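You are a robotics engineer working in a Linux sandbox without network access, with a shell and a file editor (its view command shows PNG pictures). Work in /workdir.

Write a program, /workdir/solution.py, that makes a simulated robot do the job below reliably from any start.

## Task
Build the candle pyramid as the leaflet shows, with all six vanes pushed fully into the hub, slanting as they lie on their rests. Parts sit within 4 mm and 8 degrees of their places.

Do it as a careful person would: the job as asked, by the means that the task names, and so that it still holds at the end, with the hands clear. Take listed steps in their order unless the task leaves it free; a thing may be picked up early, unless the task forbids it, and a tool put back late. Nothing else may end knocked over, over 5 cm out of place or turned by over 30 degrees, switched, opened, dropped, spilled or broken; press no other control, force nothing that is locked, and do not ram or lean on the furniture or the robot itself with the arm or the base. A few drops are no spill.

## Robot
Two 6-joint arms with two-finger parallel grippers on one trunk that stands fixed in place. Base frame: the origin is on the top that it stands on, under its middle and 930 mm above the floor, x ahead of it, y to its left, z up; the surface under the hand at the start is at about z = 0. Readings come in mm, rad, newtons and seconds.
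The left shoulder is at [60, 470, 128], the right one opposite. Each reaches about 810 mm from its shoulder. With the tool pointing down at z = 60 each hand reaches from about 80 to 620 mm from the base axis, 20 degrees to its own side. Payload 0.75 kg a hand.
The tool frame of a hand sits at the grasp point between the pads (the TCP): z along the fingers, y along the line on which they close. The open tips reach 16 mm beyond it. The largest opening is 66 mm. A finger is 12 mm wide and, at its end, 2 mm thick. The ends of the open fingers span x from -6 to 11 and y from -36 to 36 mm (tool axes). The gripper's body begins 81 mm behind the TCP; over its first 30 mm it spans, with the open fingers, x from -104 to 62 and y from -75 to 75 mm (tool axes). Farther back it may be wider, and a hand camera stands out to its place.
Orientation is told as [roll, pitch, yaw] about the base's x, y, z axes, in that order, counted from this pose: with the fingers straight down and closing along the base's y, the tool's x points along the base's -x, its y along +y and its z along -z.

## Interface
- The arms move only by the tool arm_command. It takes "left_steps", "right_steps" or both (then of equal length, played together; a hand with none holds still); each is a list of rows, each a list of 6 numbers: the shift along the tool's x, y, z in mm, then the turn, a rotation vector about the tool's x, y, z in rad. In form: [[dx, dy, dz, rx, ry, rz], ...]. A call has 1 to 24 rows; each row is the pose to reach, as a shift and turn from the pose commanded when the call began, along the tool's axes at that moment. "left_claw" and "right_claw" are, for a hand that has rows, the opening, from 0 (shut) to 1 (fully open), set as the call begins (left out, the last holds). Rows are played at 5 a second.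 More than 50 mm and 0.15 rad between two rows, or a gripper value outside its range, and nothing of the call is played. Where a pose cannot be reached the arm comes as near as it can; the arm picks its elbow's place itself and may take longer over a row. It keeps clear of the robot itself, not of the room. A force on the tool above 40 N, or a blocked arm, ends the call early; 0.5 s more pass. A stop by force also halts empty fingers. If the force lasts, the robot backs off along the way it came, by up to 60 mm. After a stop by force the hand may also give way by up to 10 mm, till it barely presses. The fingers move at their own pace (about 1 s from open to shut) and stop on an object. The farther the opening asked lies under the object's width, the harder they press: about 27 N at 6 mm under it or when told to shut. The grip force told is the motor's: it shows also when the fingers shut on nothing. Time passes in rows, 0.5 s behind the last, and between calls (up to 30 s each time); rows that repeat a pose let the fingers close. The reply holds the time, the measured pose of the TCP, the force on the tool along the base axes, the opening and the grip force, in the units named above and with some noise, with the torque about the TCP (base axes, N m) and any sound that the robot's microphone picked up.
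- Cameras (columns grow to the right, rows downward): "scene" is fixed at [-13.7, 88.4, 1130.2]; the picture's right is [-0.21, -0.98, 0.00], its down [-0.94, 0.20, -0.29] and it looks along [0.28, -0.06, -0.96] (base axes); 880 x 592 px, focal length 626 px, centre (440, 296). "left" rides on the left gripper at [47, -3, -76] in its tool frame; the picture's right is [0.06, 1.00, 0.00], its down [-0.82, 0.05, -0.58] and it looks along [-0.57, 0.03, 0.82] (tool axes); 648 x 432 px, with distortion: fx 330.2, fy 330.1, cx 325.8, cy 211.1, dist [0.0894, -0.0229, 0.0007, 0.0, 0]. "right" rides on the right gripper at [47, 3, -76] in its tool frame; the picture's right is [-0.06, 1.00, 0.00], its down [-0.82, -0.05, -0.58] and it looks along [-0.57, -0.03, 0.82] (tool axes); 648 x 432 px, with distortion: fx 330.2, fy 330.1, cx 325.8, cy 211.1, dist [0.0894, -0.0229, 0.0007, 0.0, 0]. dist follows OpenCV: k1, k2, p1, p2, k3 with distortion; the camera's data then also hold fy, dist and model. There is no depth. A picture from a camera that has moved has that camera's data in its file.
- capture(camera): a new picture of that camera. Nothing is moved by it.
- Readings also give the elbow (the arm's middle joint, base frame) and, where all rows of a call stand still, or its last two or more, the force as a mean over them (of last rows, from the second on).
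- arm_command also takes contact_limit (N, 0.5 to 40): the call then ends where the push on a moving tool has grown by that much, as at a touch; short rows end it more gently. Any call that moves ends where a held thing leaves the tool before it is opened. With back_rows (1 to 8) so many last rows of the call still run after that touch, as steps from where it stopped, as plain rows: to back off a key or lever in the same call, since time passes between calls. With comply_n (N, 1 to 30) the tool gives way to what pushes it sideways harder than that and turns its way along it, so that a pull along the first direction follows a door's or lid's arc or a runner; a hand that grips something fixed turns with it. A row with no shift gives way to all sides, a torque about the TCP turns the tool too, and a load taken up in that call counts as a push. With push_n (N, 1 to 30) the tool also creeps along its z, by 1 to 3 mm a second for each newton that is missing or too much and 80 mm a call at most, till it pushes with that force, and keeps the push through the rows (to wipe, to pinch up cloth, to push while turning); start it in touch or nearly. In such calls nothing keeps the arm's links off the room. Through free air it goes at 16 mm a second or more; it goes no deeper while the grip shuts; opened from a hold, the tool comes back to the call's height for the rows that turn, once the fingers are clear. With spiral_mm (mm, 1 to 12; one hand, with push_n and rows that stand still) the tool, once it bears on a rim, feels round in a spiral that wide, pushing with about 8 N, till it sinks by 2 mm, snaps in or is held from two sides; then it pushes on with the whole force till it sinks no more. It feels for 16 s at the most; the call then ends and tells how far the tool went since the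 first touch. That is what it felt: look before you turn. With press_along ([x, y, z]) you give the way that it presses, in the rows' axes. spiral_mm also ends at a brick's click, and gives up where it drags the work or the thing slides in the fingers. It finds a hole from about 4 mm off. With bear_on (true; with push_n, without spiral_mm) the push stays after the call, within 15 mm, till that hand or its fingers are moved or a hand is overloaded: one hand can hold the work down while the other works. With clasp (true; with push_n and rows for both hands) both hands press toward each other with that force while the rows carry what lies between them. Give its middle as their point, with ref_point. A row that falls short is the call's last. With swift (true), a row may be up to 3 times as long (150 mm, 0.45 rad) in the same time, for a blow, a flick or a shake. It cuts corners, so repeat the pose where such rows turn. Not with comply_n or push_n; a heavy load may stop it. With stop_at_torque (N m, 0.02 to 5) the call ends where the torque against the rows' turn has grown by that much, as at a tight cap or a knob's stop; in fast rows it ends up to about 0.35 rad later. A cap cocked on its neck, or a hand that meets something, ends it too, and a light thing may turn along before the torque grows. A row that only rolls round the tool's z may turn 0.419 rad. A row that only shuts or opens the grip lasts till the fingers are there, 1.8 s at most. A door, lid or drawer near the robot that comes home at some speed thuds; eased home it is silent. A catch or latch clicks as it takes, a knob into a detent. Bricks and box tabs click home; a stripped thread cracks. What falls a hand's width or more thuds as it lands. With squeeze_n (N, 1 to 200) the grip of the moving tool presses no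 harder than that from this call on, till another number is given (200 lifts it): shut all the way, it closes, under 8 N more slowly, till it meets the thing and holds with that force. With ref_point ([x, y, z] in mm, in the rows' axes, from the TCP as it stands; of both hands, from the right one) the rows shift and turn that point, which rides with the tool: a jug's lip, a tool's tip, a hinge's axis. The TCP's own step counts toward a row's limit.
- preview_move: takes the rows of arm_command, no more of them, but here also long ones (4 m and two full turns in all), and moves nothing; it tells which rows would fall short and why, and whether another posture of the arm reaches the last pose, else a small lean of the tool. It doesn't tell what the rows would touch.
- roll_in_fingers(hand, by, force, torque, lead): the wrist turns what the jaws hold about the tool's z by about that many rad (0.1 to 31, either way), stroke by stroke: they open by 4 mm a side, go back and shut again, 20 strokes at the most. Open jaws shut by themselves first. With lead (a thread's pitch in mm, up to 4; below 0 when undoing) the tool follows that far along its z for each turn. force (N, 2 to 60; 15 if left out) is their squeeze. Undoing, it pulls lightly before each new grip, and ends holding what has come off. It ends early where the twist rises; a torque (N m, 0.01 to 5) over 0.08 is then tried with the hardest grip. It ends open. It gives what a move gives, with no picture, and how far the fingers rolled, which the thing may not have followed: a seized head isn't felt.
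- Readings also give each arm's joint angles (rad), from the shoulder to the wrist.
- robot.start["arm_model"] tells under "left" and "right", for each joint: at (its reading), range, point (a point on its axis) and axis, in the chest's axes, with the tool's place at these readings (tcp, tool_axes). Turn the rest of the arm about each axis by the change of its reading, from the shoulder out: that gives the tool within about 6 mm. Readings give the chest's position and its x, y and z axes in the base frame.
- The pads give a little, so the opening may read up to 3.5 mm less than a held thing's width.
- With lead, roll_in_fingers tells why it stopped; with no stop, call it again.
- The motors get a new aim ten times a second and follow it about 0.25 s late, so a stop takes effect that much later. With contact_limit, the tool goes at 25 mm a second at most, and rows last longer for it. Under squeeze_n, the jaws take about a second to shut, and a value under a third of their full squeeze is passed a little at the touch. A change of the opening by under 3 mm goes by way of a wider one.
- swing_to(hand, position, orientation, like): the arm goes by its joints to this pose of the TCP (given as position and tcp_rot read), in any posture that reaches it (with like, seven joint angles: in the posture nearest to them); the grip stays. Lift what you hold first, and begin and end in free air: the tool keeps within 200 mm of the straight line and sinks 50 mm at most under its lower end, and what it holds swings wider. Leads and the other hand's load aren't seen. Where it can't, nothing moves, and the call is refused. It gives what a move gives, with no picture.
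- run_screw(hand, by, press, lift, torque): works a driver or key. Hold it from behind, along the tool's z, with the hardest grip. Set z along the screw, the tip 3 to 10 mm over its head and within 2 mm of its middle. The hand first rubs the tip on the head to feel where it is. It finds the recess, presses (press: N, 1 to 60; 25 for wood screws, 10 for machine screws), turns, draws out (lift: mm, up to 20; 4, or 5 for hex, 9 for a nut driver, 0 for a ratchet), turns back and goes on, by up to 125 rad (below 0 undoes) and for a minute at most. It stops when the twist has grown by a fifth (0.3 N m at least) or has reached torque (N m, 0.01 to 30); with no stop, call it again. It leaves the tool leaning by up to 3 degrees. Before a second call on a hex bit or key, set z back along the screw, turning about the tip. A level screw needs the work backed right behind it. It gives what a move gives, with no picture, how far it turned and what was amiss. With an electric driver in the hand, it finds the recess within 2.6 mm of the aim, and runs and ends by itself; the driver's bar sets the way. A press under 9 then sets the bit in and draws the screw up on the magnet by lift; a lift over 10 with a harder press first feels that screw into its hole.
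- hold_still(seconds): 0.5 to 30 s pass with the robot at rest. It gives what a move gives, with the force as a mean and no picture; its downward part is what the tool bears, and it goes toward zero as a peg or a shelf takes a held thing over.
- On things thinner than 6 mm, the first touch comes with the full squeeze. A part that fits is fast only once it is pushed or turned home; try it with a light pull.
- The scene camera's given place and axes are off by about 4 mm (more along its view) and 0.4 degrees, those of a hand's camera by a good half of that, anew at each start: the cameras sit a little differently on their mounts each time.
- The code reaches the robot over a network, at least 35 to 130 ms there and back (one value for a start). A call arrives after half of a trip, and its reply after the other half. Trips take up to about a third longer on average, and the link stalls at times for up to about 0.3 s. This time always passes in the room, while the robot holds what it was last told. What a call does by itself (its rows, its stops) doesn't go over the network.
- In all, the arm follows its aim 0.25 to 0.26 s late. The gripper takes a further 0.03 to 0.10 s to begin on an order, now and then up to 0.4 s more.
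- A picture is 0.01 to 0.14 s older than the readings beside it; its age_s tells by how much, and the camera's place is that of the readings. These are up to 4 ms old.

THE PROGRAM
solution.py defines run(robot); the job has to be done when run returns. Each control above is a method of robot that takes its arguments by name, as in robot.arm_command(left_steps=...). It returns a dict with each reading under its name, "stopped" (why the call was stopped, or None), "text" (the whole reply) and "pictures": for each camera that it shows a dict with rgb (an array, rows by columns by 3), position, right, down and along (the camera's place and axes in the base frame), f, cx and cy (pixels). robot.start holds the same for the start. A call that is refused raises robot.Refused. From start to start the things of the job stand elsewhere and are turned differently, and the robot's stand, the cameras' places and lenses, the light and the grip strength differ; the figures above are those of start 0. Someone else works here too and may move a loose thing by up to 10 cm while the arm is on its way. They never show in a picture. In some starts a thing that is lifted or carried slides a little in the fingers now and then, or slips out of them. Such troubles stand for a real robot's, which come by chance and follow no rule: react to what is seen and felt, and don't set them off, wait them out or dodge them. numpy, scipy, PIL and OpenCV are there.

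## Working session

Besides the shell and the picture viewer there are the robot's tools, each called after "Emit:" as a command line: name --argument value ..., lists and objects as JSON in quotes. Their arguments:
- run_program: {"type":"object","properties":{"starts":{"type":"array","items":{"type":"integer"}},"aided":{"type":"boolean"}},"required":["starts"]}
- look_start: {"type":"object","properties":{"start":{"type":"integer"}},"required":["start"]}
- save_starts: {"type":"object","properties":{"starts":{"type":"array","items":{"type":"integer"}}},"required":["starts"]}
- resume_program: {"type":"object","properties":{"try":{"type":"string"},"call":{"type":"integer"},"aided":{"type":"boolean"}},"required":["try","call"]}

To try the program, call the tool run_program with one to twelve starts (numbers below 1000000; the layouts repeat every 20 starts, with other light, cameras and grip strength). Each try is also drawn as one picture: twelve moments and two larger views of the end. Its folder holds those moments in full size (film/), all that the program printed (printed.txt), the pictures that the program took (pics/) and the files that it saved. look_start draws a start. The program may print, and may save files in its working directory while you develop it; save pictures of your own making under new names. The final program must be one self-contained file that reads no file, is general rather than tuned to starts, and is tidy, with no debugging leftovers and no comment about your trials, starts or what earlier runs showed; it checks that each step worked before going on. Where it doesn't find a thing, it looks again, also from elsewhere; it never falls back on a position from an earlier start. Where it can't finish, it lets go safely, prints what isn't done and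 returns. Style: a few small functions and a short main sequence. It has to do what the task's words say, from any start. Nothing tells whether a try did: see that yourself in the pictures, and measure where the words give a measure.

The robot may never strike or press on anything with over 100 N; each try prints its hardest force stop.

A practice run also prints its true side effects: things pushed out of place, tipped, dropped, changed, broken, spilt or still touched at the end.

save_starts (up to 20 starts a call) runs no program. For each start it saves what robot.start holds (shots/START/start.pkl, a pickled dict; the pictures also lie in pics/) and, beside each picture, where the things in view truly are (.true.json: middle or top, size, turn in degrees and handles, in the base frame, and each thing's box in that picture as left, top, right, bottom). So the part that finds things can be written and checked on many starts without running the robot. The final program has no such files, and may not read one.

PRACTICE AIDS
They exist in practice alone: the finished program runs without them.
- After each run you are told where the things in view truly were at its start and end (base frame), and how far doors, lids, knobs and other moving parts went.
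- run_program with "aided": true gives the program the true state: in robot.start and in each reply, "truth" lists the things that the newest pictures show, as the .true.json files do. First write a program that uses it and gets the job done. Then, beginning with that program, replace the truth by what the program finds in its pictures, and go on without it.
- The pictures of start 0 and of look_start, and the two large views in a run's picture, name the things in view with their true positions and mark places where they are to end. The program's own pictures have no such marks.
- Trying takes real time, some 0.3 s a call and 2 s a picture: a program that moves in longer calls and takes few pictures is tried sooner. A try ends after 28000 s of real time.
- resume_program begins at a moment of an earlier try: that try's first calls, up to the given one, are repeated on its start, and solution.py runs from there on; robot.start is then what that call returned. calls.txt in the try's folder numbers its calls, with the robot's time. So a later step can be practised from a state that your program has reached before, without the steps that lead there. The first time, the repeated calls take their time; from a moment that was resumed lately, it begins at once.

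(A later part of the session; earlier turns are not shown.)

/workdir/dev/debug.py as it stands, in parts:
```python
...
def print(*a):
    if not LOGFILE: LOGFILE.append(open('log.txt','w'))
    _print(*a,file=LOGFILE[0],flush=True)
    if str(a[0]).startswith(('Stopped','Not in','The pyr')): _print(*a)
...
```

```bash
cd /workdir; cat src/i_hands.py
```

```text
# ---------------------------------------------------------------- finding a part and taking it

SURVEY = ((0, 150, 350, 60, 60), (60, 200, 300, 55, 0), (0, 80, 280, 40, 80), (-60, 220, 300, 60, 130),
          (30, 260, 300, 75, 50))           # x, y, distance, dip and azimuth of views of the left half


def look_around(bench, arm, views, done=lambda: False):
    """Look over the arm's half of the table and note the lost parts that show."""
    for x, y, distance, dip, azimuth in views:
        if done():
            break
        with contextlib.suppress(Failed):
            points = np.array([[x, y * arm.side, 30.0]])
            go(bench, arm, viewpoint(bench, arm, points, distance, dip, rad(-arm.side * azimuth)))
            spot_lost(bench, look(bench, [arm]).views[0])
    park(bench, arm)


def nearer_arm(bench, point):
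    return bench.left if point[1] > 60 else bench.right


def search(bench, part):
    """Look for a lost part: round its last place, then with the scene camera, then all over with each hand."""
    for arm in bench.arms:
        park(bench, arm)
    if part.kind is VANE and bench.hub.fitted and find_in_socket(bench, scene_view(bench), part):
        return
    if part.last_place is not None:
        x, y, _ = part.last_place
        arm = nearer_arm(bench, part.last_place)
        look_around(bench, arm, [(x, y * arm.side, 330, 70, 90), (x, y * arm.side, 330, 50, 0)], lambda: part.found)
    if not part.found:
        spot_lost(bench, scene_view(bench))
    for arm in bench.arms:
        if not part.found:
            look_around(bench, arm, SURVEY, lambda: part.found)
    if not part.found:
        part.blanks, part.faint = [], True
        raise Failed(f'the {part.kind.name} was not found')


def examine(bench, part):
    """Look at a roughly known part from close by, and from a second side if need be; returns the views."""
    views, azimuth, wanted = [], None, 2 if part.setbacks % 3 == 2 else 1
    for dip in (60, 50):
        points = part.middle() + np.array([0 * Z, 12 * X, -12 * X, 12 * Y, -12 * Y])
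        arm = nearer_arm(bench, points[0])
        go(bench, arm, viewpoint(bench, arm, points, 140 + 1.6 * part.kind.radius, dip, across=azimuth))
        views += look(bench, [arm]).views
        azimuth = heading(views[-1].world()[:3, 2])
        if identify(views, part) and norm(part.middle() - points[0]) < 130 and len(views) >= wanted:
            if part is bench.turntable:
                find_turn(bench, part, views)
            return views
        part.found = True
    part.blanks.append(points[0])
    part.lose()
    raise Failed(f'the {part.kind.name} is not where it was seen')


def close_in(arm, T):
    """Take the tool the last bit to a pose, making up for what the arm falls short by; False if it is blocked."""
    nudge = np.zeros(3)
    for back, tolerance in ((14, 0), (0, 1.8), (0, 2.2), (0, 0)):
        arm.move(shifted(backed(T, back), nudge), 8.0)
        miss = apply(arm.tool(), PAD) - apply(backed(T, back), PAD)
        if norm(miss) < tolerance or back == 0 and norm(miss) > 7:
            break
        nudge -= 0.7 * miss
    return norm(miss) <= 7


def take_hold(bench, arm, part, grip, views=()):
    """Shut the fingers on a part, after a last look that it is still there."""
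    go(bench, arm, backed(part.world() @ grip, 55))
    part.sure, part.last_place, part.blanks = False, part.middle(), []
    fit = look(bench, [arm], {part: part.spread(2.5, 4)}, views).first_view()
    if not borne_out(fit, part):
        raise Failed(f'the {part.kind.name} is not as it was seen')
    if part.parent is None:
        part.unsink(fit.views[0].eye(), 3.5)
    arm.grip(reach_for(bench, arm, part, grip)[1])
    try:
        if not close_in(arm, part.world() @ grip):
            raise Failed(f'the fingers were held back on their way to the {part.kind.name}')
        arm.grip(0)
        if abs(arm.width + 1.3 - part.kind.width(grip)) > 3.5:
            raise Failed(f'the fingers shut to {arm.width:.1f} mm on the {part.kind.name}')
    except Failed:
        let_go(arm, part)
        raise
    part.ride(arm.hand)
    part.T[1, 3] -= apply(part.T, apply(grip, PAD))[1]
    arm.held, part.fitted, part.faint = part, False, False


def lift(bench, arm):
    """Draw the held part out of its hole, and raise it till it is clear of what stands round it."""
    axis = arm.held.world()[:3, 2]
    upright = axis[2] > 0.85 and arm.held.kind is not CROSS
    arm.move(shifted(arm.tool(), 18 * (axis if upright else Z) + 17 * Z), 12.0)
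    for _ in range(5):
        if gap_at(bench, arm, arm.q) > 0:
            break
        arm.move(shifted(arm.tool(), 25 * Z), 12.0)


def set_down(bench, arm):
    """Lower the held part till it comes to bear on whatever is under it, and let go."""
    T = arm.tool()
    for _ in range(150):
        q = arm.joints_for(shifted(T, -2 * Z))
        if not within_limits(q) or gap_at(bench, arm, q) <= 0:
            break
        T = shifted(T, -2 * Z)
    arm.move(T, 8.0)
    let_go(arm, arm.held)


def let_go(arm, part):
    """Ease the arm, open the fingers and draw them back."""
    arm.ease()
    if arm.held:
        part.ride(None)
    arm.held = None
    arm.grip(np.clip(arm.width + 13, 30, FULL_OPENING))
    arm.move(backed(arm.tool(), 45), 20.0)
    arm.grip(FULL_OPENING)


def lay_down(bench, arm, place):
    part = arm.held
    seat = seat_for(bench, arm, place)
    if seat is None:
        raise Failed(f'no place to lay the {part.kind.name} down')
    go(bench, arm, place.short_of(seat, 32) @ inv(part.T))
    look(bench, [arm], {part: part.spread(2, 4)})
    close_in(arm, place.short_of(seat, 0.5) @ inv(part.T))
    let_go(arm, part)


def put_aside(bench, part):
    """Lay a held part down; a round one is rolled so that the fingers point down, and a pillar is let go at a slant."""
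    if part.kind.round:
        lie = rot(rad(72) * Y) if part.kind is PILLAR else part.lying
        part.lying = min((lie @ rot(rad(a) * Z) for a in range(0, 360, 15)), key=lambda R: R[2] @ part.T[2, :3])
    seats, costs = resting_poses(bench, part)
    lay_down(bench, bench.arm_with(part), Place(bench.mat, seats, 0, -part.lying[2], costs))


def handy_lie(part):
    """How the part had best be laid down: a hub that is upside down is first turned on its side."""
    R = part.world()[:3, :3]
    if part.kind is PILLAR or part.kind is HUB and R[2, 2] < -0.3:
        return rot_between(R[:, 2], level(heading(R[:, 2]))) @ R
    return np.eye(3) if part.kind in (VANE, CROSS) else R


def move_over(bench, part, place, views):
    """Lay the part down elsewhere with whichever hand can; False if neither can."""
    _, arm, grip = best_grasp(bench, part, place, bench.arms)
    if grip is not None:
        take_hold(bench, arm, part, grip, views)
        lift(bench, arm)
        lay_down(bench, arm, place)
    return grip is not None


def clear_away(bench, part, gap):
    """Move the loose part, if any, that would come within this gap of the part as that is lifted."""
    lifted = [Frame(shifted(part.world(), up * Z), part.shape) for up in (8, 16, 24)]
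    gaps = {p: clearance(lifted, [p], gap) for p in bench.parts if p.found and p.parent is None and p is not part}
    other = min(gaps, key=gaps.get, default=None)
    if other is None or gaps[other] >= gap:
        return False
    views = examine(bench, other)
    other.lying = handy_lie(other)
    seats = [T for T in resting_poses(bench, other)[0] if norm(apply(T, other.kind.middle) - part.middle()) > 120]
    return bool(seats) and move_over(bench, other, Place(bench.mat, seats, 0, -other.lying[2]), views)


def pick(bench, part, place, arms, views):
    """Grip the part with the hand that can best put it in its place, laying it down once if it lies awkwardly."""
    if part.parent is None and clear_away(bench, part, 0.5):
        views = examine(bench, part)
    part.lying = handy_lie(part)
    cost, arm, grip = best_grasp(bench, part, place, arms)
    limit = min(cost - 1.5, 2 * AWKWARD)
    stage = staging(bench, part, place, arms, limit) if cost > AWKWARD and part.parent is None else None
    if stage and move_over(bench, part, stage, views):
        views = examine(bench, part)
        cost, arm, grip = best_grasp(bench, part, place, arms)
    if grip is None:
        part.sure = False
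        clear_away(bench, part, 25)
        raise Failed(f'no grasp for the {part.kind.name}')
    take_hold(bench, arm, part, grip, views)
    return arm


# ---------------------------------------------------------------- putting a part in

HOME = 1.0          # a part counts as home when it is seen to be no more than this short of its seat


class Insertion:
    """One hand puts its part in a place while the other hand's camera watches from the side."""

    stroke = 5.0        # how far the first stroke goes in
    bite = 3.0          # how far the tip has to be in before it is worth pushing again
    patience = 4        # how often a part that sticks is pushed again
    relief = 0.0        # how far a tip that is barely in is lifted off the rim that it bears on

    def __init__(self, bench, arm, place):
        self.bench, self.arm, self.part, self.place = bench, arm, arm.held, place
        self.seat, self.nudge = self.seat_in(place), np.zeros(3)

    def seat_in(self, place):
        seat = seat_for(self.bench, self.arm, place)
        if seat is None:
            raise Failed(f'no way to put the {self.part.kind.name} in as it is held')
        return seat

    def lead(self, distance):
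        """The part's pose on its way in, with its tip this far in front of the hole."""
        return self.place.short_of(self.seat, self.place.depth + distance)

    def tool_for(self, T):
        return shifted(T, self.nudge) @ inv(self.part.T)

    def move_to(self, short, pace=3.0, rise=0.0):
        self.arm.move(self.tool_for(shifted(self.place.short_of(self.seat, short), rise * Z)), pace)

    def doubts(self, shift, tilt, sway):
        part, holder = self.part, self.place.holder
        doubts = {part: part.spread(shift, tilt, apply(inv(part.T), PAD) if self.arm.held else None)}
        if isinstance(holder, Part):
            doubts[holder] = holder.spread(sway, [1.5, 1.5, 5])
        return doubts

    def seen(self, fit):
        return borne_out(fit, self.part) and (self.place.holder is self.bench.base or borne_out(fit, self.place.holder))

    def measure(self, shift, tilt):
        """See how the part sits in the fingers, and how its holder stands."""
        part, holder = self.part, self.place.holder
        for widen in (1, 2):
            before = part.T
            fit = look(self.bench, self.bench.arms, self.doubts(shift * widen, tilt * widen, 0.8))
            seen, part_seen = self.seen(fit), borne_out(fit, part)
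            if not part_seen:
                part.T = before
            slid = fit.support(part)[0] < 0.55 and find_in_hand(part, fit)
            if part.kind is SINGER or part_seen and not seen:
                find_turn(self.bench, holder, fit.views)
            if seen and not slid:
                return
        raise Failed(f'the {part.kind.name} was not seen in front of its hole')

    def depth_check(self):
        """See how far the part is short of its seat and off its hole, while its holder may be giving way."""
        holder, rest = self.place.holder, self.place.holder.T
        seen = self.seen(peek(self.bench, self.doubts(0.8, 1.5, 3.0)))
        short, aside, _ = self.place.shortfall(self.seat, self.part)
        miss = np.clip((self.part.world() - self.place.short_of(self.seat, short))[:3, 3], -1.5, 1.5)
        holder.T = rest @ turn(seen * offset(rest, holder.T)[5] * Z)
        return short if seen and aside < 3.5 else np.inf, seen * miss

    def run_in(self, distance):
        """Run up to this distance from the hole; in free air, learn from the miss."""
        goal = self.lead(distance)
        self.arm.run_up(self.tool_for(goal), unit(self.lead(0)[:3, 3] - self.lead(1)[:3, 3]))
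        if distance > 0:
            self.nudge -= 0.5 * (self.part.world()[:3, 3] - goal[:3, 3])

    def push_on(self, short, rise=0.0):
        """Push in steps while the part gives, easing off where it sticks; returns the least shortfall seen."""
        depth, stalls = self.place.depth, 0
        while HOME < short < depth - 0.3 and stalls < self.patience:
            barely = short > depth - 3
            self.move_to(max(short - (4.5 if barely else 8), -2), rise=barely * rise + stalls * self.relief)
            before, short = short, min(short, self.depth_check()[0])
            if short > depth - self.bite:
                break
            if short > before - 1:
                stalls += 1
                self.move_to(short + 0.5, rise=stalls * self.relief)
        return short

    def enter(self):
        """Stroke the tip into the hole, aiming anew after each miss; returns how far it stays short."""
        go(self.bench, self.arm, self.tool_for(self.lead(32)))
        self.measure(2, 4)
        self.run_in(12)
        self.run_in(4)
        for _ in range(7):
            self.measure(1, 2)
            self.seat_in(self.place.only(self.seat))
            self.run_in(-self.stroke)
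            short, miss = self.depth_check()
            short = self.push_on(short, self.relief * np.clip(0.8 - 1.5 * miss[2], 0.4, 1.6))
            if short < self.place.depth - 5.5:
                return short
            self.nudge -= 0.5 * miss
            self.move_to(self.place.depth + 7, 8.0, 5 * self.relief)
        raise Failed(f'the {self.part.kind.name} does not go into its hole')

    def run(self):
        """Put the part in, let go, and see that it stays in its hole."""
        part, place = self.part, self.place
        home = self.tool_for(place.poses[self.seat])
        points = np.array([place.short_of(self.seat, place.depth + distance)[:3, 3] for distance in (1, 10, 25, 40)])
        watch(self.bench, self.arm, [home, backed(home, 45), self.tool_for(self.lead(35))], points, self.arm.width + 13)
        inside = place.entered(part) is not None
        short = self.push_on(place.shortfall(self.seat, part)[0]) if inside else self.enter()
        let_go(self.arm, part)
        part.T = place.short_of(self.seat, short)
        if not self.stays():
            raise Failed(f'the {part.kind.name} is not home in its seat')

    def stays(self):
        self.part.sure = borne_out(look(self.bench, self.bench.arms, self.doubts(1.5, 3, 1.0)), self.part)
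        return judge(self.part, self.place)


class ShaftInsertion(Insertion):
    """The cross and the hub go over the tip of the shaft, which leans a little."""

    def lead(self, distance):
        lean = apply(self.bench.turntable.world(), SHAFT_LENGTH * Z) - self.bench.base.T[:3, 3]
        return shifted(super().lead(distance), lean * [1, 1, 0])

    def doubts(self, shift, tilt, sway):
        turntable = self.bench.turntable
        return {**super().doubts(shift, tilt, sway), turntable: turntable.spread(0.2, [0.8, 0.8, 5], 0 * Z)}


class VaneInsertion(Insertion):
    """A socket has no chamfer: the stem comes in from above at a slant, so that its lower edge drops in first."""

    stroke, bite, patience, relief = 3.5, 1.0, 2, 1.2

    def lead(self, distance):
        return super().lead(distance) @ pose((1.3 * distance + 3.8) * Z, rot(rad(5) * Y))

    def stays(self):
        """The hub may swing as the fingers open; a vane that is not quite home is pressed in later."""
        self.part.ride(self.bench.hub)
        recheck(self.bench, self.bench.riders(self.bench.hub)[1:])
        return self.part.parent is self.bench.hub


def judge(part, place):
    """Note whether a part that has been let go sits in its hole, and whether it is home or still is."""
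    seat = place.entered(part) if part.sure else None
    part.ride(None if seat is None else place.holder)
    slack = min(0.3 + part.setbacks / 3, 1) if part.kind is VANE and not part.fitted else 1.2
    part.fitted = False
    if seat is not None:
        short = place.shortfall(seat, part)[0]
        part.T[:3, 3] = apply(place.seats[seat], -short * place.way)
        part.fitted = short < HOME + slack
    return part.fitted
```

```bash
cd /workdir; cat src/j_job.py
```

```text
# ---------------------------------------------------------------- the job

def survey(bench):
    """Find the mat and the loose parts, and learn where the hands truly are."""
    find_mat(bench)
    for arm in bench.arms:
        park(bench, arm)
    find_mat(bench)
    spot_lost(bench, scene_view(bench))
    for arm in bench.arms:
        calibrate_camera(bench.robot, arm)
        look_around(bench, arm, SURVEY)


def turn_to_face(bench, direction):
    """The turn of the hub that brings a direction round to where the right arm puts vanes in best."""
    shoulder = (bench.stand.T @ bench.right.shoulder)[:3, 3] - bench.base.T[:3, 3]
    return wrap(heading(shoulder) - rad(8) - heading(direction))


def facing_costs(bench, poses, holes):
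    """A cost for how far from the right arm the nearest of so many holes round each pose faces."""
    return np.array([(wrap(turn_to_face(bench, T[:3, 0]), 2 * np.pi / holes) / 0.35) ** 2 for T in poses])


def place_for(bench, part):
    base, turntable, hub = bench.base, bench.turntable, bench.hub
    others = [p for p in bench.parts if p.kind is part.kind and p is not part]
    if part.kind is TURNTABLE:
        seats = turned_about(pose(SHAFT_FOOT * Z), 24)
        return Place(base, seats, BEARING_TOP - SHAFT_FOOT, costs=facing_costs(bench, seats, 3))
    if part.kind is SINGER:
        holes = free_seats(turntable, [pose(hole - SINGER_PEG * Z) for hole in SINGER_HOLES], others)
        seats = [T for hole in holes for T in turned_about(hole, 24)]
        return Place(turntable, seats, SINGER_PEG)
    if part.kind is PILLAR:
        holes = free_seats(base, [pose(hole + PILLAR_FOOT * Z) for hole in PILLAR_HOLES], others)
        seats = [T for hole in holes for T in turned_about(hole, 24)]
        return Place(base, seats, PILLAR_PEG, costs=np.repeat(np.arange(len(holes)) * 3.0, 24))
    if part.kind is CROSS:
        seats = turned_about(pose(CROSS_FOOT * Z, rot(np.pi / 4 * Z)), 4)
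        return Place(base, seats, SHAFT_FOOT + SHAFT_LENGTH - CROSS_FOOT)
    if part.kind is HUB:
        seats = turned_about(pose(HUB_FOOT * Z), 24)
        return Place(base, seats, SHAFT_FOOT + SHAFT_LENGTH - HUB_FOOT, costs=facing_costs(bench, seats, 6))
    seats = free_seats(hub, SOCKETS, others)
    return Place(hub, seats, SOCKET_DEPTH, -X, facing_costs(bench, hub.world() @ seats, 1))


def free_hand(bench, arm):
    """Leave the part in the hole that it is well into, or else lay it down."""
    part, place = arm.held, place_for(bench, arm.held)
    seat = place.entered(part)
    if seat is not None and place.shortfall(seat, part)[0] < place.depth - 4:
        let_go(arm, part)
    else:
        put_aside(bench, part)
    part.sure = False


def fit_part(bench, part):
    """Find a part, grip it and put it in; one that sits in its hole already is only pushed home."""
    arm, views = bench.arm_with(part), []
    if arm and (part.setbacks % 3 == 0 or seat_for(bench, arm, place_for(bench, part)) is None):
        free_hand(bench, arm)
        arm = None
    if not arm and part.kind is SINGER:
        find_turn(bench, bench.turntable, [scene_view(bench)] + look(bench, bench.arms).views)
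    if not part.found:
        search(bench, part)
    if part.parent is bench.hub:
        return
    if not arm and not part.sure:
        views = examine(bench, part)
    at_hub = part.kind is VANE and not arm and norm(part.world()[:3, 3] - bench.hub.middle()) < HUB_FLAT + 3
    if at_hub:
        find_turn(bench, bench.hub, views)
    place = place_for(bench, part)
    seat = place.entered(part)
    if seat is not None:
        place = place.only(seat)
    if not arm:
        if judge(part, place) or part.parent is bench.hub:
            return
        if at_hub:
            part.sure = False
            raise Failed('a vane is at the hub but in no free socket')
        arm = pick(bench, part, place, [bench.right] if part.kind is VANE else bench.arms, views)
        if seat is None:
            lift(bench, arm)
    {VANE: VaneInsertion, CROSS: ShaftInsertion, HUB: ShaftInsertion}.get(part.kind, Insertion)(bench, arm, place).run()


def play(part):
    """How far a part may have shifted in its hole."""
    if part.kind is not VANE:
        return part.spread([0.4, 0.4, 2], 1.5, 0 * Z)
    return part.spread([2, 0.4, 0.4], 1.5, 0 * Z) if part.fitted else part.spread([3.5, 0.4, 0.4], [1.5, 4, 2], 0 * Z)


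def recheck(bench, group):
    """Look with both hands whether these parts, all in their holes on one holder, are home."""
    holder, before = group[0].parent, [p.T for p in group]
    doubts = {holder: holder.spread(1, [2, 2, 6])} if isinstance(holder, Part) else {}
    doubts.update({p: play(p) for p in group})
    fit = look(bench, bench.arms, doubts)
    if holder in doubts and fit.support(*group)[0] < 0.5:
        for part, T in zip(group, before):
            part.T = T
        find_turn(bench, holder, fit.views)
        fit = look(bench, bench.arms, doubts)
    for part, T in zip(group, before):
        part.sure = not missing(fit, part)
        if part.sure and not borne_out(fit, part):
            part.T = T
        judge(part, place_for(bench, part))


def inspect(bench, group):
    """See that none of a group's parts has been shifted while the others went in."""
    points = np.array([p.middle() for p in group])
    for arm in bench.arms:
        others = ghost(bench.other(arm), bench.other(arm).tool())
        go(bench, arm, viewpoint(bench, arm, points, 260, 55, avoid=others))
    recheck(bench, group)


def hover(bench, vane, poses):
    """Bring the right hand over the first of the poses, see how the vane stands, and shut the fingers."""
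    arm = bench.right
    points = apply(vane.world(), np.outer([16, 30, 50], X))
    watch(bench, arm, [*poses, *(backed(T, 45) for T in poses)], points, FULL_OPENING)
    go(bench, arm, backed(poses[0], 50))
    recheck(bench, bench.riders(bench.hub)[1:])
    if vane.parent is not bench.hub:
        raise Failed('a vane was not seen in its socket')
    arm.grip(0)


def withdraw(bench, T):
    bench.right.move(T, 8.0)
    bench.right.move(backed(T, 50), 20.0)
    bench.right.grip(FULL_OPENING)
    recheck(bench, bench.riders(bench.hub)[1:])


def facing(bench, vane, angle=0.0):
    """Level axes at the foot of the shaft, with x so far round from the vane."""
    return shifted(turn((heading(vane.world()[:3, 0]) + angle) * Z), bench.base.T[:3, 3])


def press_home(bench, vane):
    """Push a vane in with a finger at its outer end, lifting that end on the way lest the stem jam."""
    def stroke():
        x, _, z = apply(inv(facing(bench, vane)) @ vane.world(), VANE_LENGTH * X)
        home, high = apply(SOCKETS[0], VANE_LENGTH * X)[0], max(z + 6, HUB_FOOT + SOCKET_HEIGHT + 9)
        return [facing(bench, vane) @ pose([out, 0, up], tool_axes(180, 35)) @ pose([9, 0, 4])
                for out, up in ((x + 20, z - 2), (x + 3, z - 1), (home - 4, high), (home + 20, high))]

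    hover(bench, vane, stroke())
    start, touch, end, clear = stroke()
    for T, pace in ((start, 12.0), (touch, 6.0), (end, 4.0)):
        bench.right.move(T, pace)
    vane.T = min(SOCKETS, key=lambda T: norm(offset(T, vane.T)[3:])) @ turn(rad(3) * Y)
    withdraw(bench, clear)
    if not vane.fitted:
        raise Failed('a vane is not fully in after a push')


def turn_rotor(bench, vane):
    """Turn the hub with a fingertip at the side of a vane, till the next socket faces the right arm."""
    def finger(angle):
        return facing(bench, vane, angle) @ grasp([88, 0, HUB_FOOT], 180, 20, 0, 0)

    def arc():
        angle = turn_to_face(bench, vane.world()[:3, 0]) - np.pi / 3
        return angle, [finger(a) for a in np.linspace(rad(33), angle + rad(14.5), 9)]

    hover(bench, vane, arc()[1][::4])
    angle, poses = arc()
    bench.right.move(poses[0], 12.0)
    bench.right.follow(bench.right.reach(poses), 5.0)
    bench.hub.T = turn(angle * Z) @ bench.hub.T
    withdraw(bench, finger(rad(25)))
    if facing_vane(bench) is vane:
        raise Failed('the hub did not turn')


def facing_vane(bench):
    """The vane, if any, in the socket that faces the right arm."""
    socket = min(bench.hub.world() @ SOCKETS, key=lambda T: abs(turn_to_face(bench, T[:3, 0])))
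    return next((p for p in bench.riders(bench.hub)[1:] if p.world()[:3, 0] @ socket[:3, 0] > 0.9), None)


def next_step(bench, group):
    """What to do next, and with which part: one in hand or in doubt comes first, then a lost or a lying one."""
    loose = [p for p in group if not p.fitted and p.parent is not bench.hub]
    urgent = [p for p in loose if p.parent or p.found and not p.sure]
    held = [arm.held for arm in bench.arms if arm.held]
    vane = facing_vane(bench) if group is bench.vanes else None
    if held and held[0] not in group:
        return put_aside, held[0]
    if not urgent and vane:
        return turn_rotor if vane.fitted else press_home, vane
    return fit_part, min(held or urgent or loose, key=lambda p: (p.setbacks // 2, p.found, p.world()[2, 2] > 0.5))


def regroup(bench):
    """After a setback, shun the present postures, and open the empty hands so that their cameras see all."""
    for arm in bench.arms:
        arm.mishaps.append(arm.q)
        if not arm.held and arm.width < FULL_OPENING - 10:
            with contextlib.suppress(Failed):
                park(bench, arm)
                arm.grip(FULL_OPENING)


def fit_group(bench, group):
    for _ in range(6 * len(group) + 4):
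        if all(p.fitted for p in group):
            return
        act, part = next_step(bench, group)
        try:
            act(bench, part)
            for arm in bench.arms:
                arm.mishaps.clear()
            if len(group) > 1 and all(p.fitted for p in group):
                inspect(bench, group)
        except (Failed, ValueError) as problem:
            print('Setback:', problem)
            part.setbacks += 1
            regroup(bench)
    if not all(p.fitted for p in group):
        raise Failed(f'the {group[0].kind.name} step could not be finished')


def build(bench):
    for group in ([bench.turntable], bench.singers, bench.pillars, [bench.cross], [bench.hub], bench.vanes):
        fit_group(bench, group)


def clear_hand(bench, arm):
    """Lay down what the hand still holds, on the spot if it cannot be taken anywhere better, and park the hand."""
    if arm.held:
        with contextlib.suppress(Failed, ValueError):
            free_hand(bench, arm)
    if arm.held:
        set_down(bench, arm)
    park(bench, arm)


def finish(bench):
    """Take the hands clear and say what is not done."""
    for arm in bench.arms:
        try:
            clear_hand(bench, arm)
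        except Exception as problem:
            print('While clearing the hands:', problem)
    left_over = collections.Counter(p.kind.name for p in bench.parts if not p.fitted)
    listed = ', '.join(f'{count} x {name}' for name, count in left_over.items())
    print(f'Not in place: {listed}' if listed else 'The pyramid is built.')


def run(robot):
    bench = Bench(robot)
    try:
        survey(bench)
        build(bench)
    except Exception as problem:
        print('Stopped:', problem)
    finish(bench)
```

```bash
cd /workdir; ls runs/035_start219/pics | grep png | awk -F_ '$1>=480 && $1<=570' | tr '\n' ' '; cat > /tmp/mont.py <<'E'
import sys
from PIL import Image, ImageDraw
out, cols, scale = sys.argv[1], int(sys.argv[2]), float(sys.argv[3])
fs = sys.argv[4:]
ims=[Image.open(f).convert('RGB') for f in fs]
w,h=int(648*scale),int(432*scale)
M=Image.new('RGB',(w*cols,h*((len(ims)+cols-1)//cols)))
for i,(f,im) in enumerate(zip(fs,ims)):
    im=im.resize((w,h),Image.LANCZOS); ImageDraw.Draw(im).text((4,4),f.split('/')[-1],fill=(255,255,0))
    M.paste(im,((i%cols)*w,(i//cols)*h))
M.save(out)
E
P=runs/035_start219/pics; python3 /tmp/mont.py /tmp/m.png 3 0.8 $(ls $P/*_left.png | awk -F/ '{n=substr($NF,1,3)+0; if(n>=505 && n<=557 && length($NF)==12) print}')
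```

```text
483_left.png 484_right.png 487_left.png 488_right.png 490_left.png 491_right.png 493_left.png 494_right.png 496_left.png 497_right.png 502_left.png 503_right.png 506_left.png 507_right.png 516_left.png 517_right.png 519_right.png 527_left.png 528_right.png 531_left.png 532_right.png 534_left.png 535_right.png 538_left.png 539_right.png 541_left.png 542_right.png 544_left.png 545_right.png 550_left.png 551_right.png 554_left.png 555_right.png 563_left.png 564_right.png 566_right.png 
```

View /tmp/m.png

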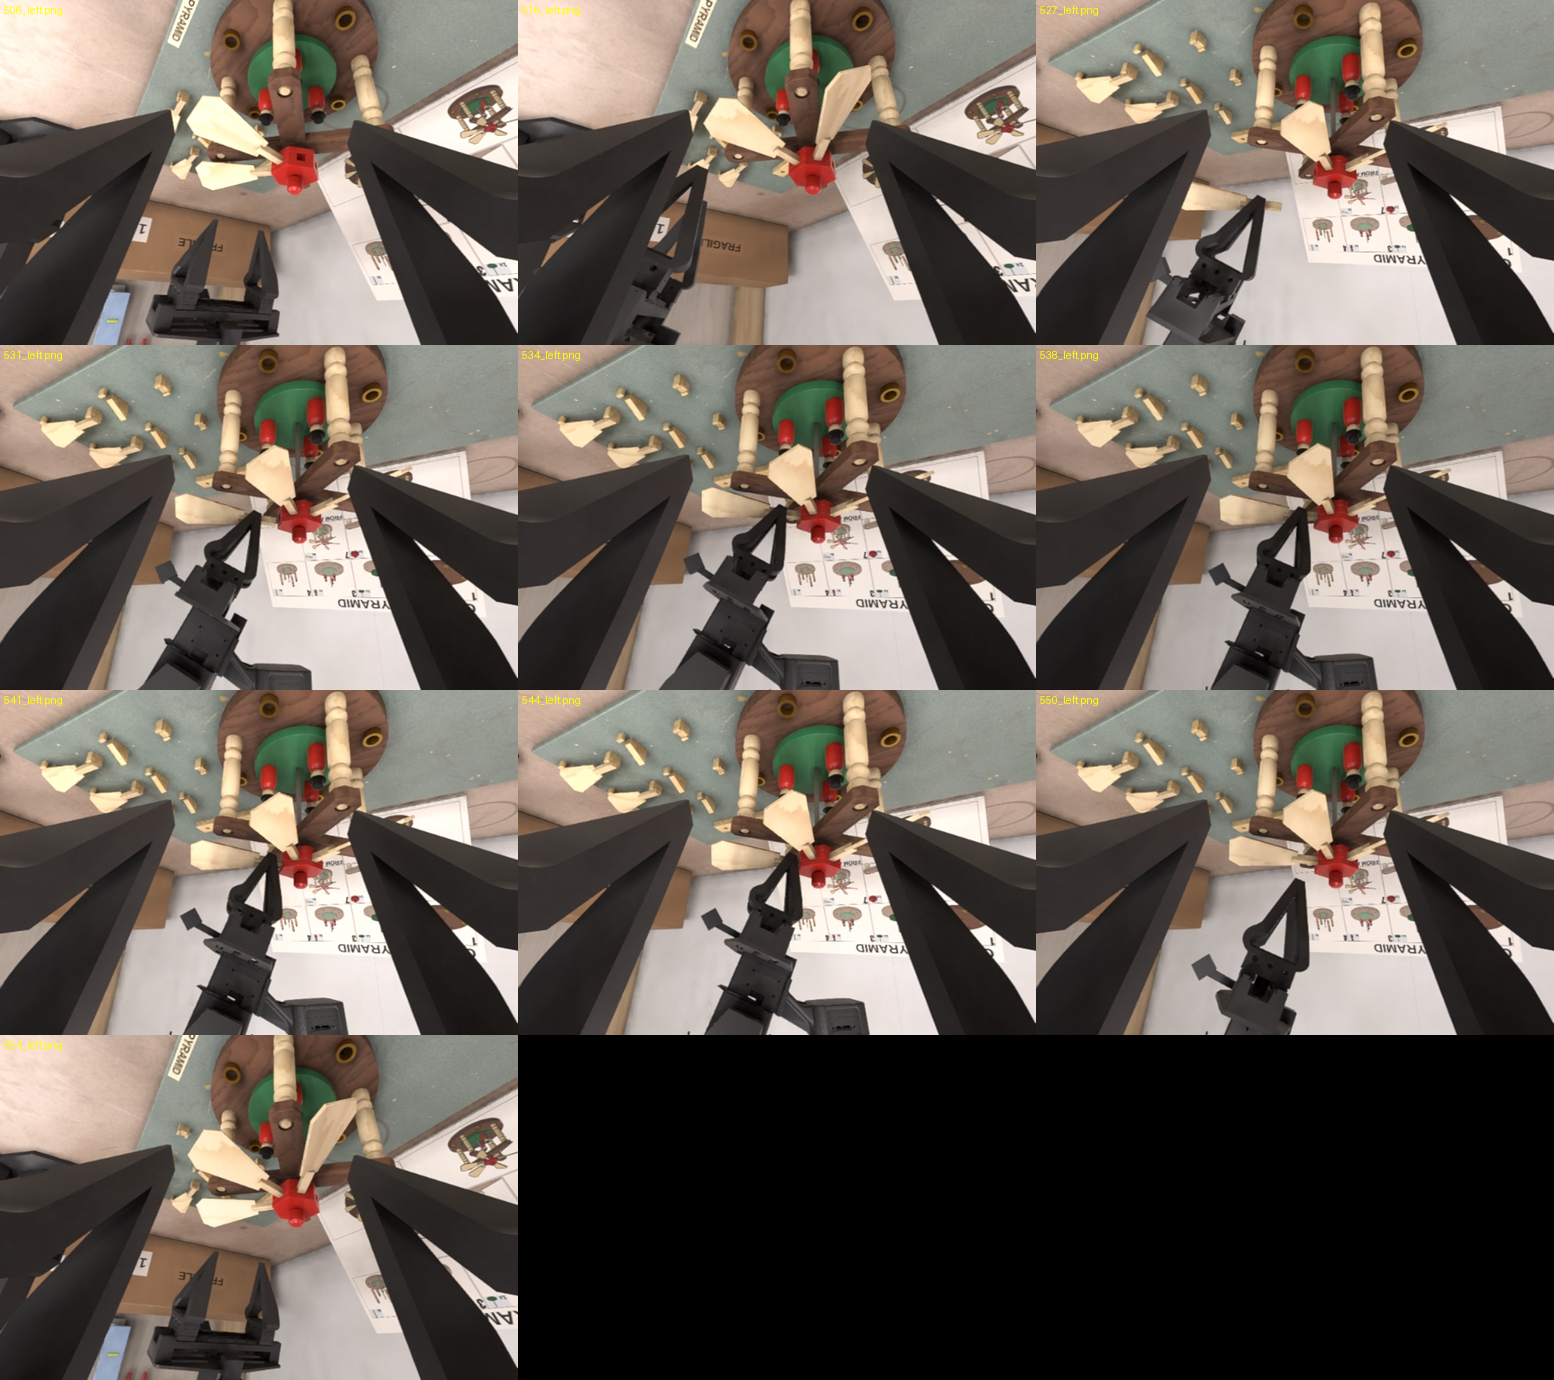

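```bash
cd /workdir; P=runs/035_start219/pics; ls $P | grep png | awk -F_ '$1>=560 && $1<=640' | tr '\n' ' ';  python3 /tmp/mont.py /tmp/m.png 3 0.8 $(ls $P/*_left.png | awk -F/ '{n=substr($NF,1,3)+0; if(n>=563 && n<=604 && length($NF)==12) print}')
```

```text
563_left.png 564_right.png 566_right.png 575_left.png 576_right.png 579_left.png 580_right.png 582_left.png 583_right.png 585_left.png 586_right.png 589_left.png 590_right.png 592_left.png 593_right.png 596_left.png 597_right.png 599_left.png 600_right.png 602_left.png 603_right.png 604_left.png 606_right.png 609_left.png 610_right.png 611_left.png 612_right.png 615_left.png 616_right.png 617_left.png 618_right.png 620_right.png 628_right.png 631_right.png 639_left.png 640_right.png 
```

View /tmp/m.png

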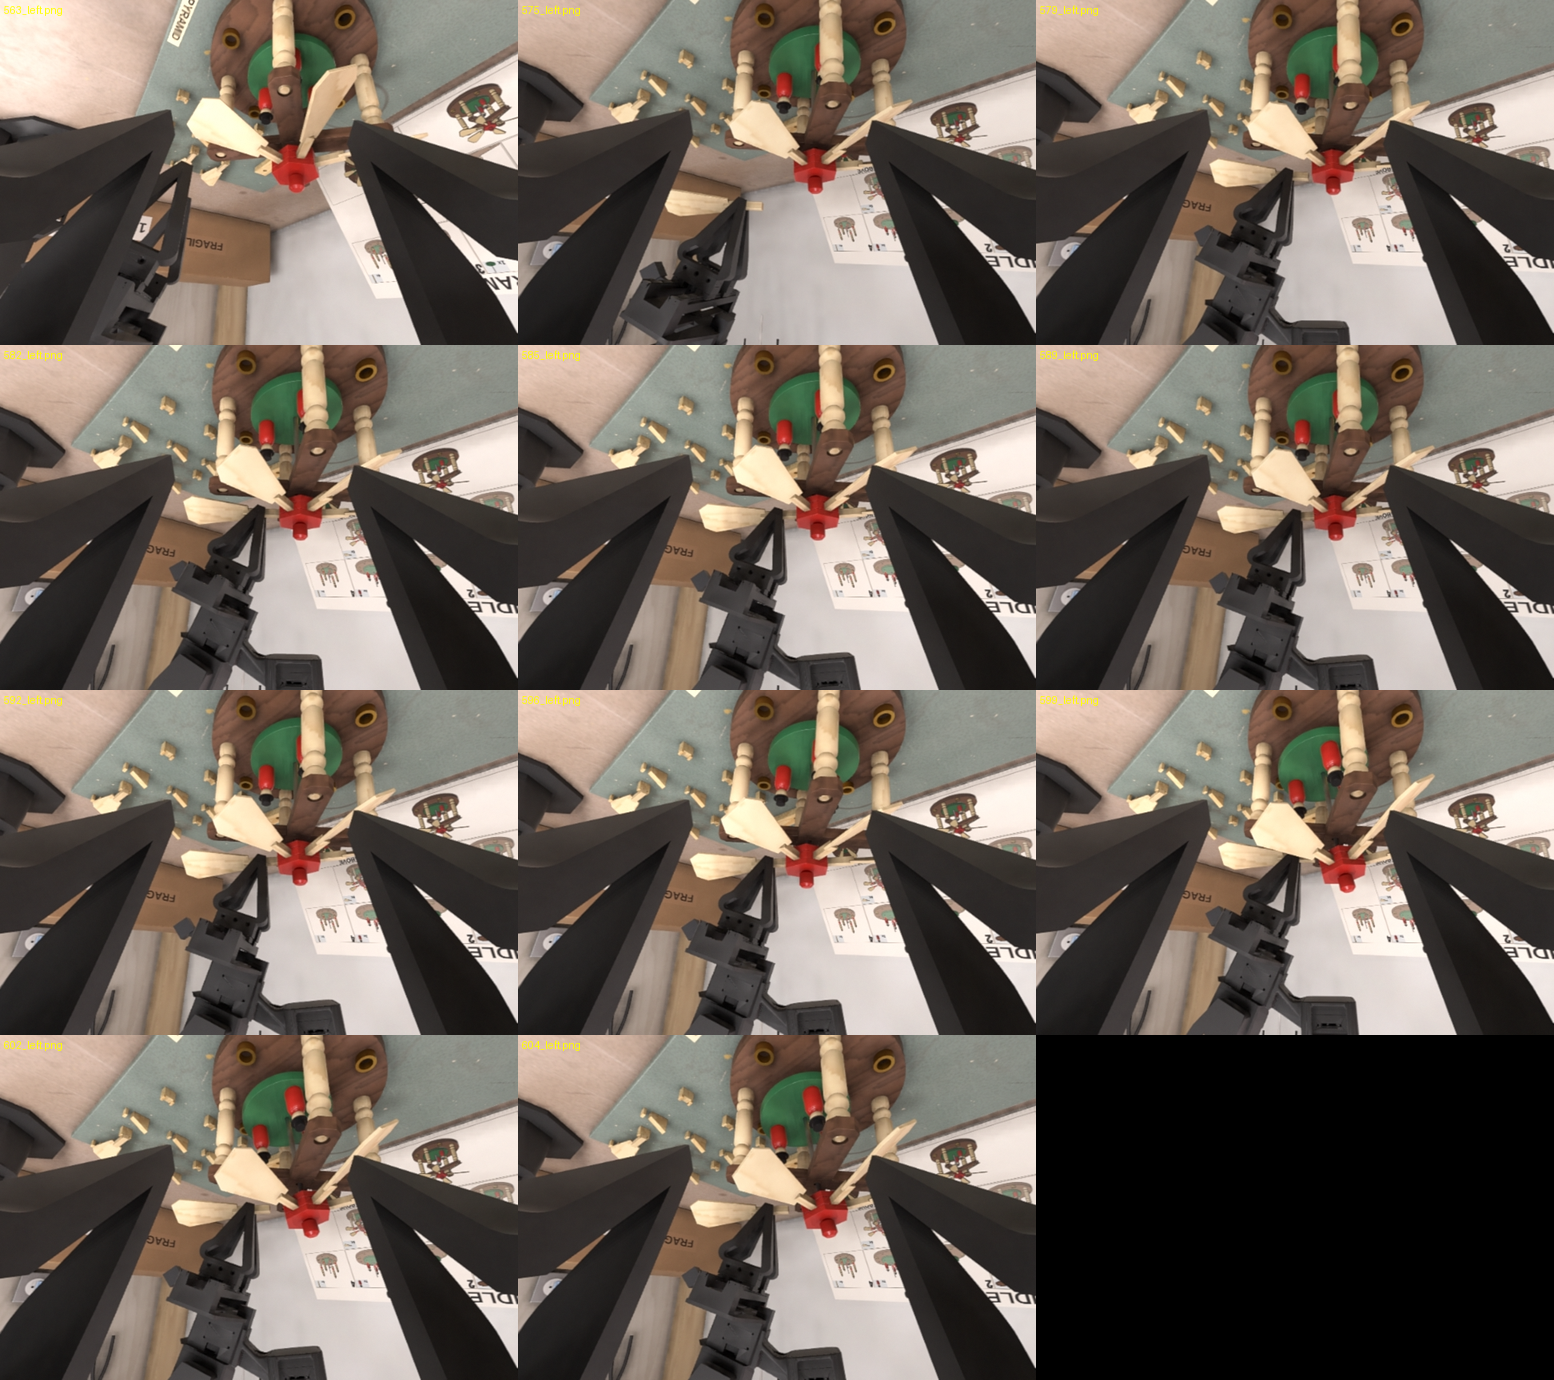

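```bash
cd /workdir; P=runs/035_start219/pics; cat > /tmp/z.py <<'E'
from PIL import Image, ImageDraw
import json, numpy as np
P='runs/035_start219/pics/'
L=[582,585,589,592,596,599]
M=Image.new('RGB',(1500,1280))
for i,n in enumerate(L):
    a=Image.open(P+f'{n}_left.png').crop((280,165,430,261)).resize((500,320),Image.LANCZOS)
    b=Image.open(P+f'{n+1}_right.png').crop((200,130,450,290)).resize((500,320),Image.LANCZOS)
    ImageDraw.Draw(a).text((4,4),str(n),fill=(0,0,255))
    M.paste(a,((i%3)*500,(i//3)*640)); M.paste(b,((i%3)*500,(i//3)*640+320))
    j=json.load(open(P+f'{n+1}_right.json')); print(n, j.get('position'), j.get('along'))
M.save('/tmp/m.png')
E
python3 /tmp/z.py; sed -n 531,560p runs/035_start219/calls.txt | tr '\n' ';'
```

```text
582 [238.6, -97.9, 235.7] [0.5323, 0.6727, -0.514]
585 [241.1, -92.7, 244.9] [0.514, 0.6228, -0.5898]
589 [241.6, -92.8, 246.2] [0.5104, 0.6267, -0.5889]
592 [239.8, -89.7, 246.8] [0.5296, 0.6063, -0.5933]
596 [237.2, -103.3, 247.5] [0.5041, 0.6276, -0.5933]
599 [240.4, -101.2, 234.6] [0.52, 0.6761, -0.5219]
531 752.8 s arm_command;532 755.6 s arm_command;533 755.8 s capture;534 755.9 s capture;535 759.4 s arm_command;536 759.4 s capture;537 759.5 s capture;538 761.1 s arm_command;539 761.2 s capture;540 761.3 s capture;541 763.0 s arm_command;542 764.6 s arm_command;543 764.7 s capture;544 764.8 s capture;545 766.4 s arm_command;546 766.4 s capture;547 766.5 s capture;548 768.3 s arm_command;549 769.2 s arm_command;550 769.3 s capture;551 769.4 s capture;552 773.0 s arm_command;553 773.1 s capture;554 773.2 s capture;555 774.8 s arm_command;556 774.8 s capture;557 774.9 s capture;558 778.9 s capture;559 779.0 s capture;560 784.9 s arm_command;
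```

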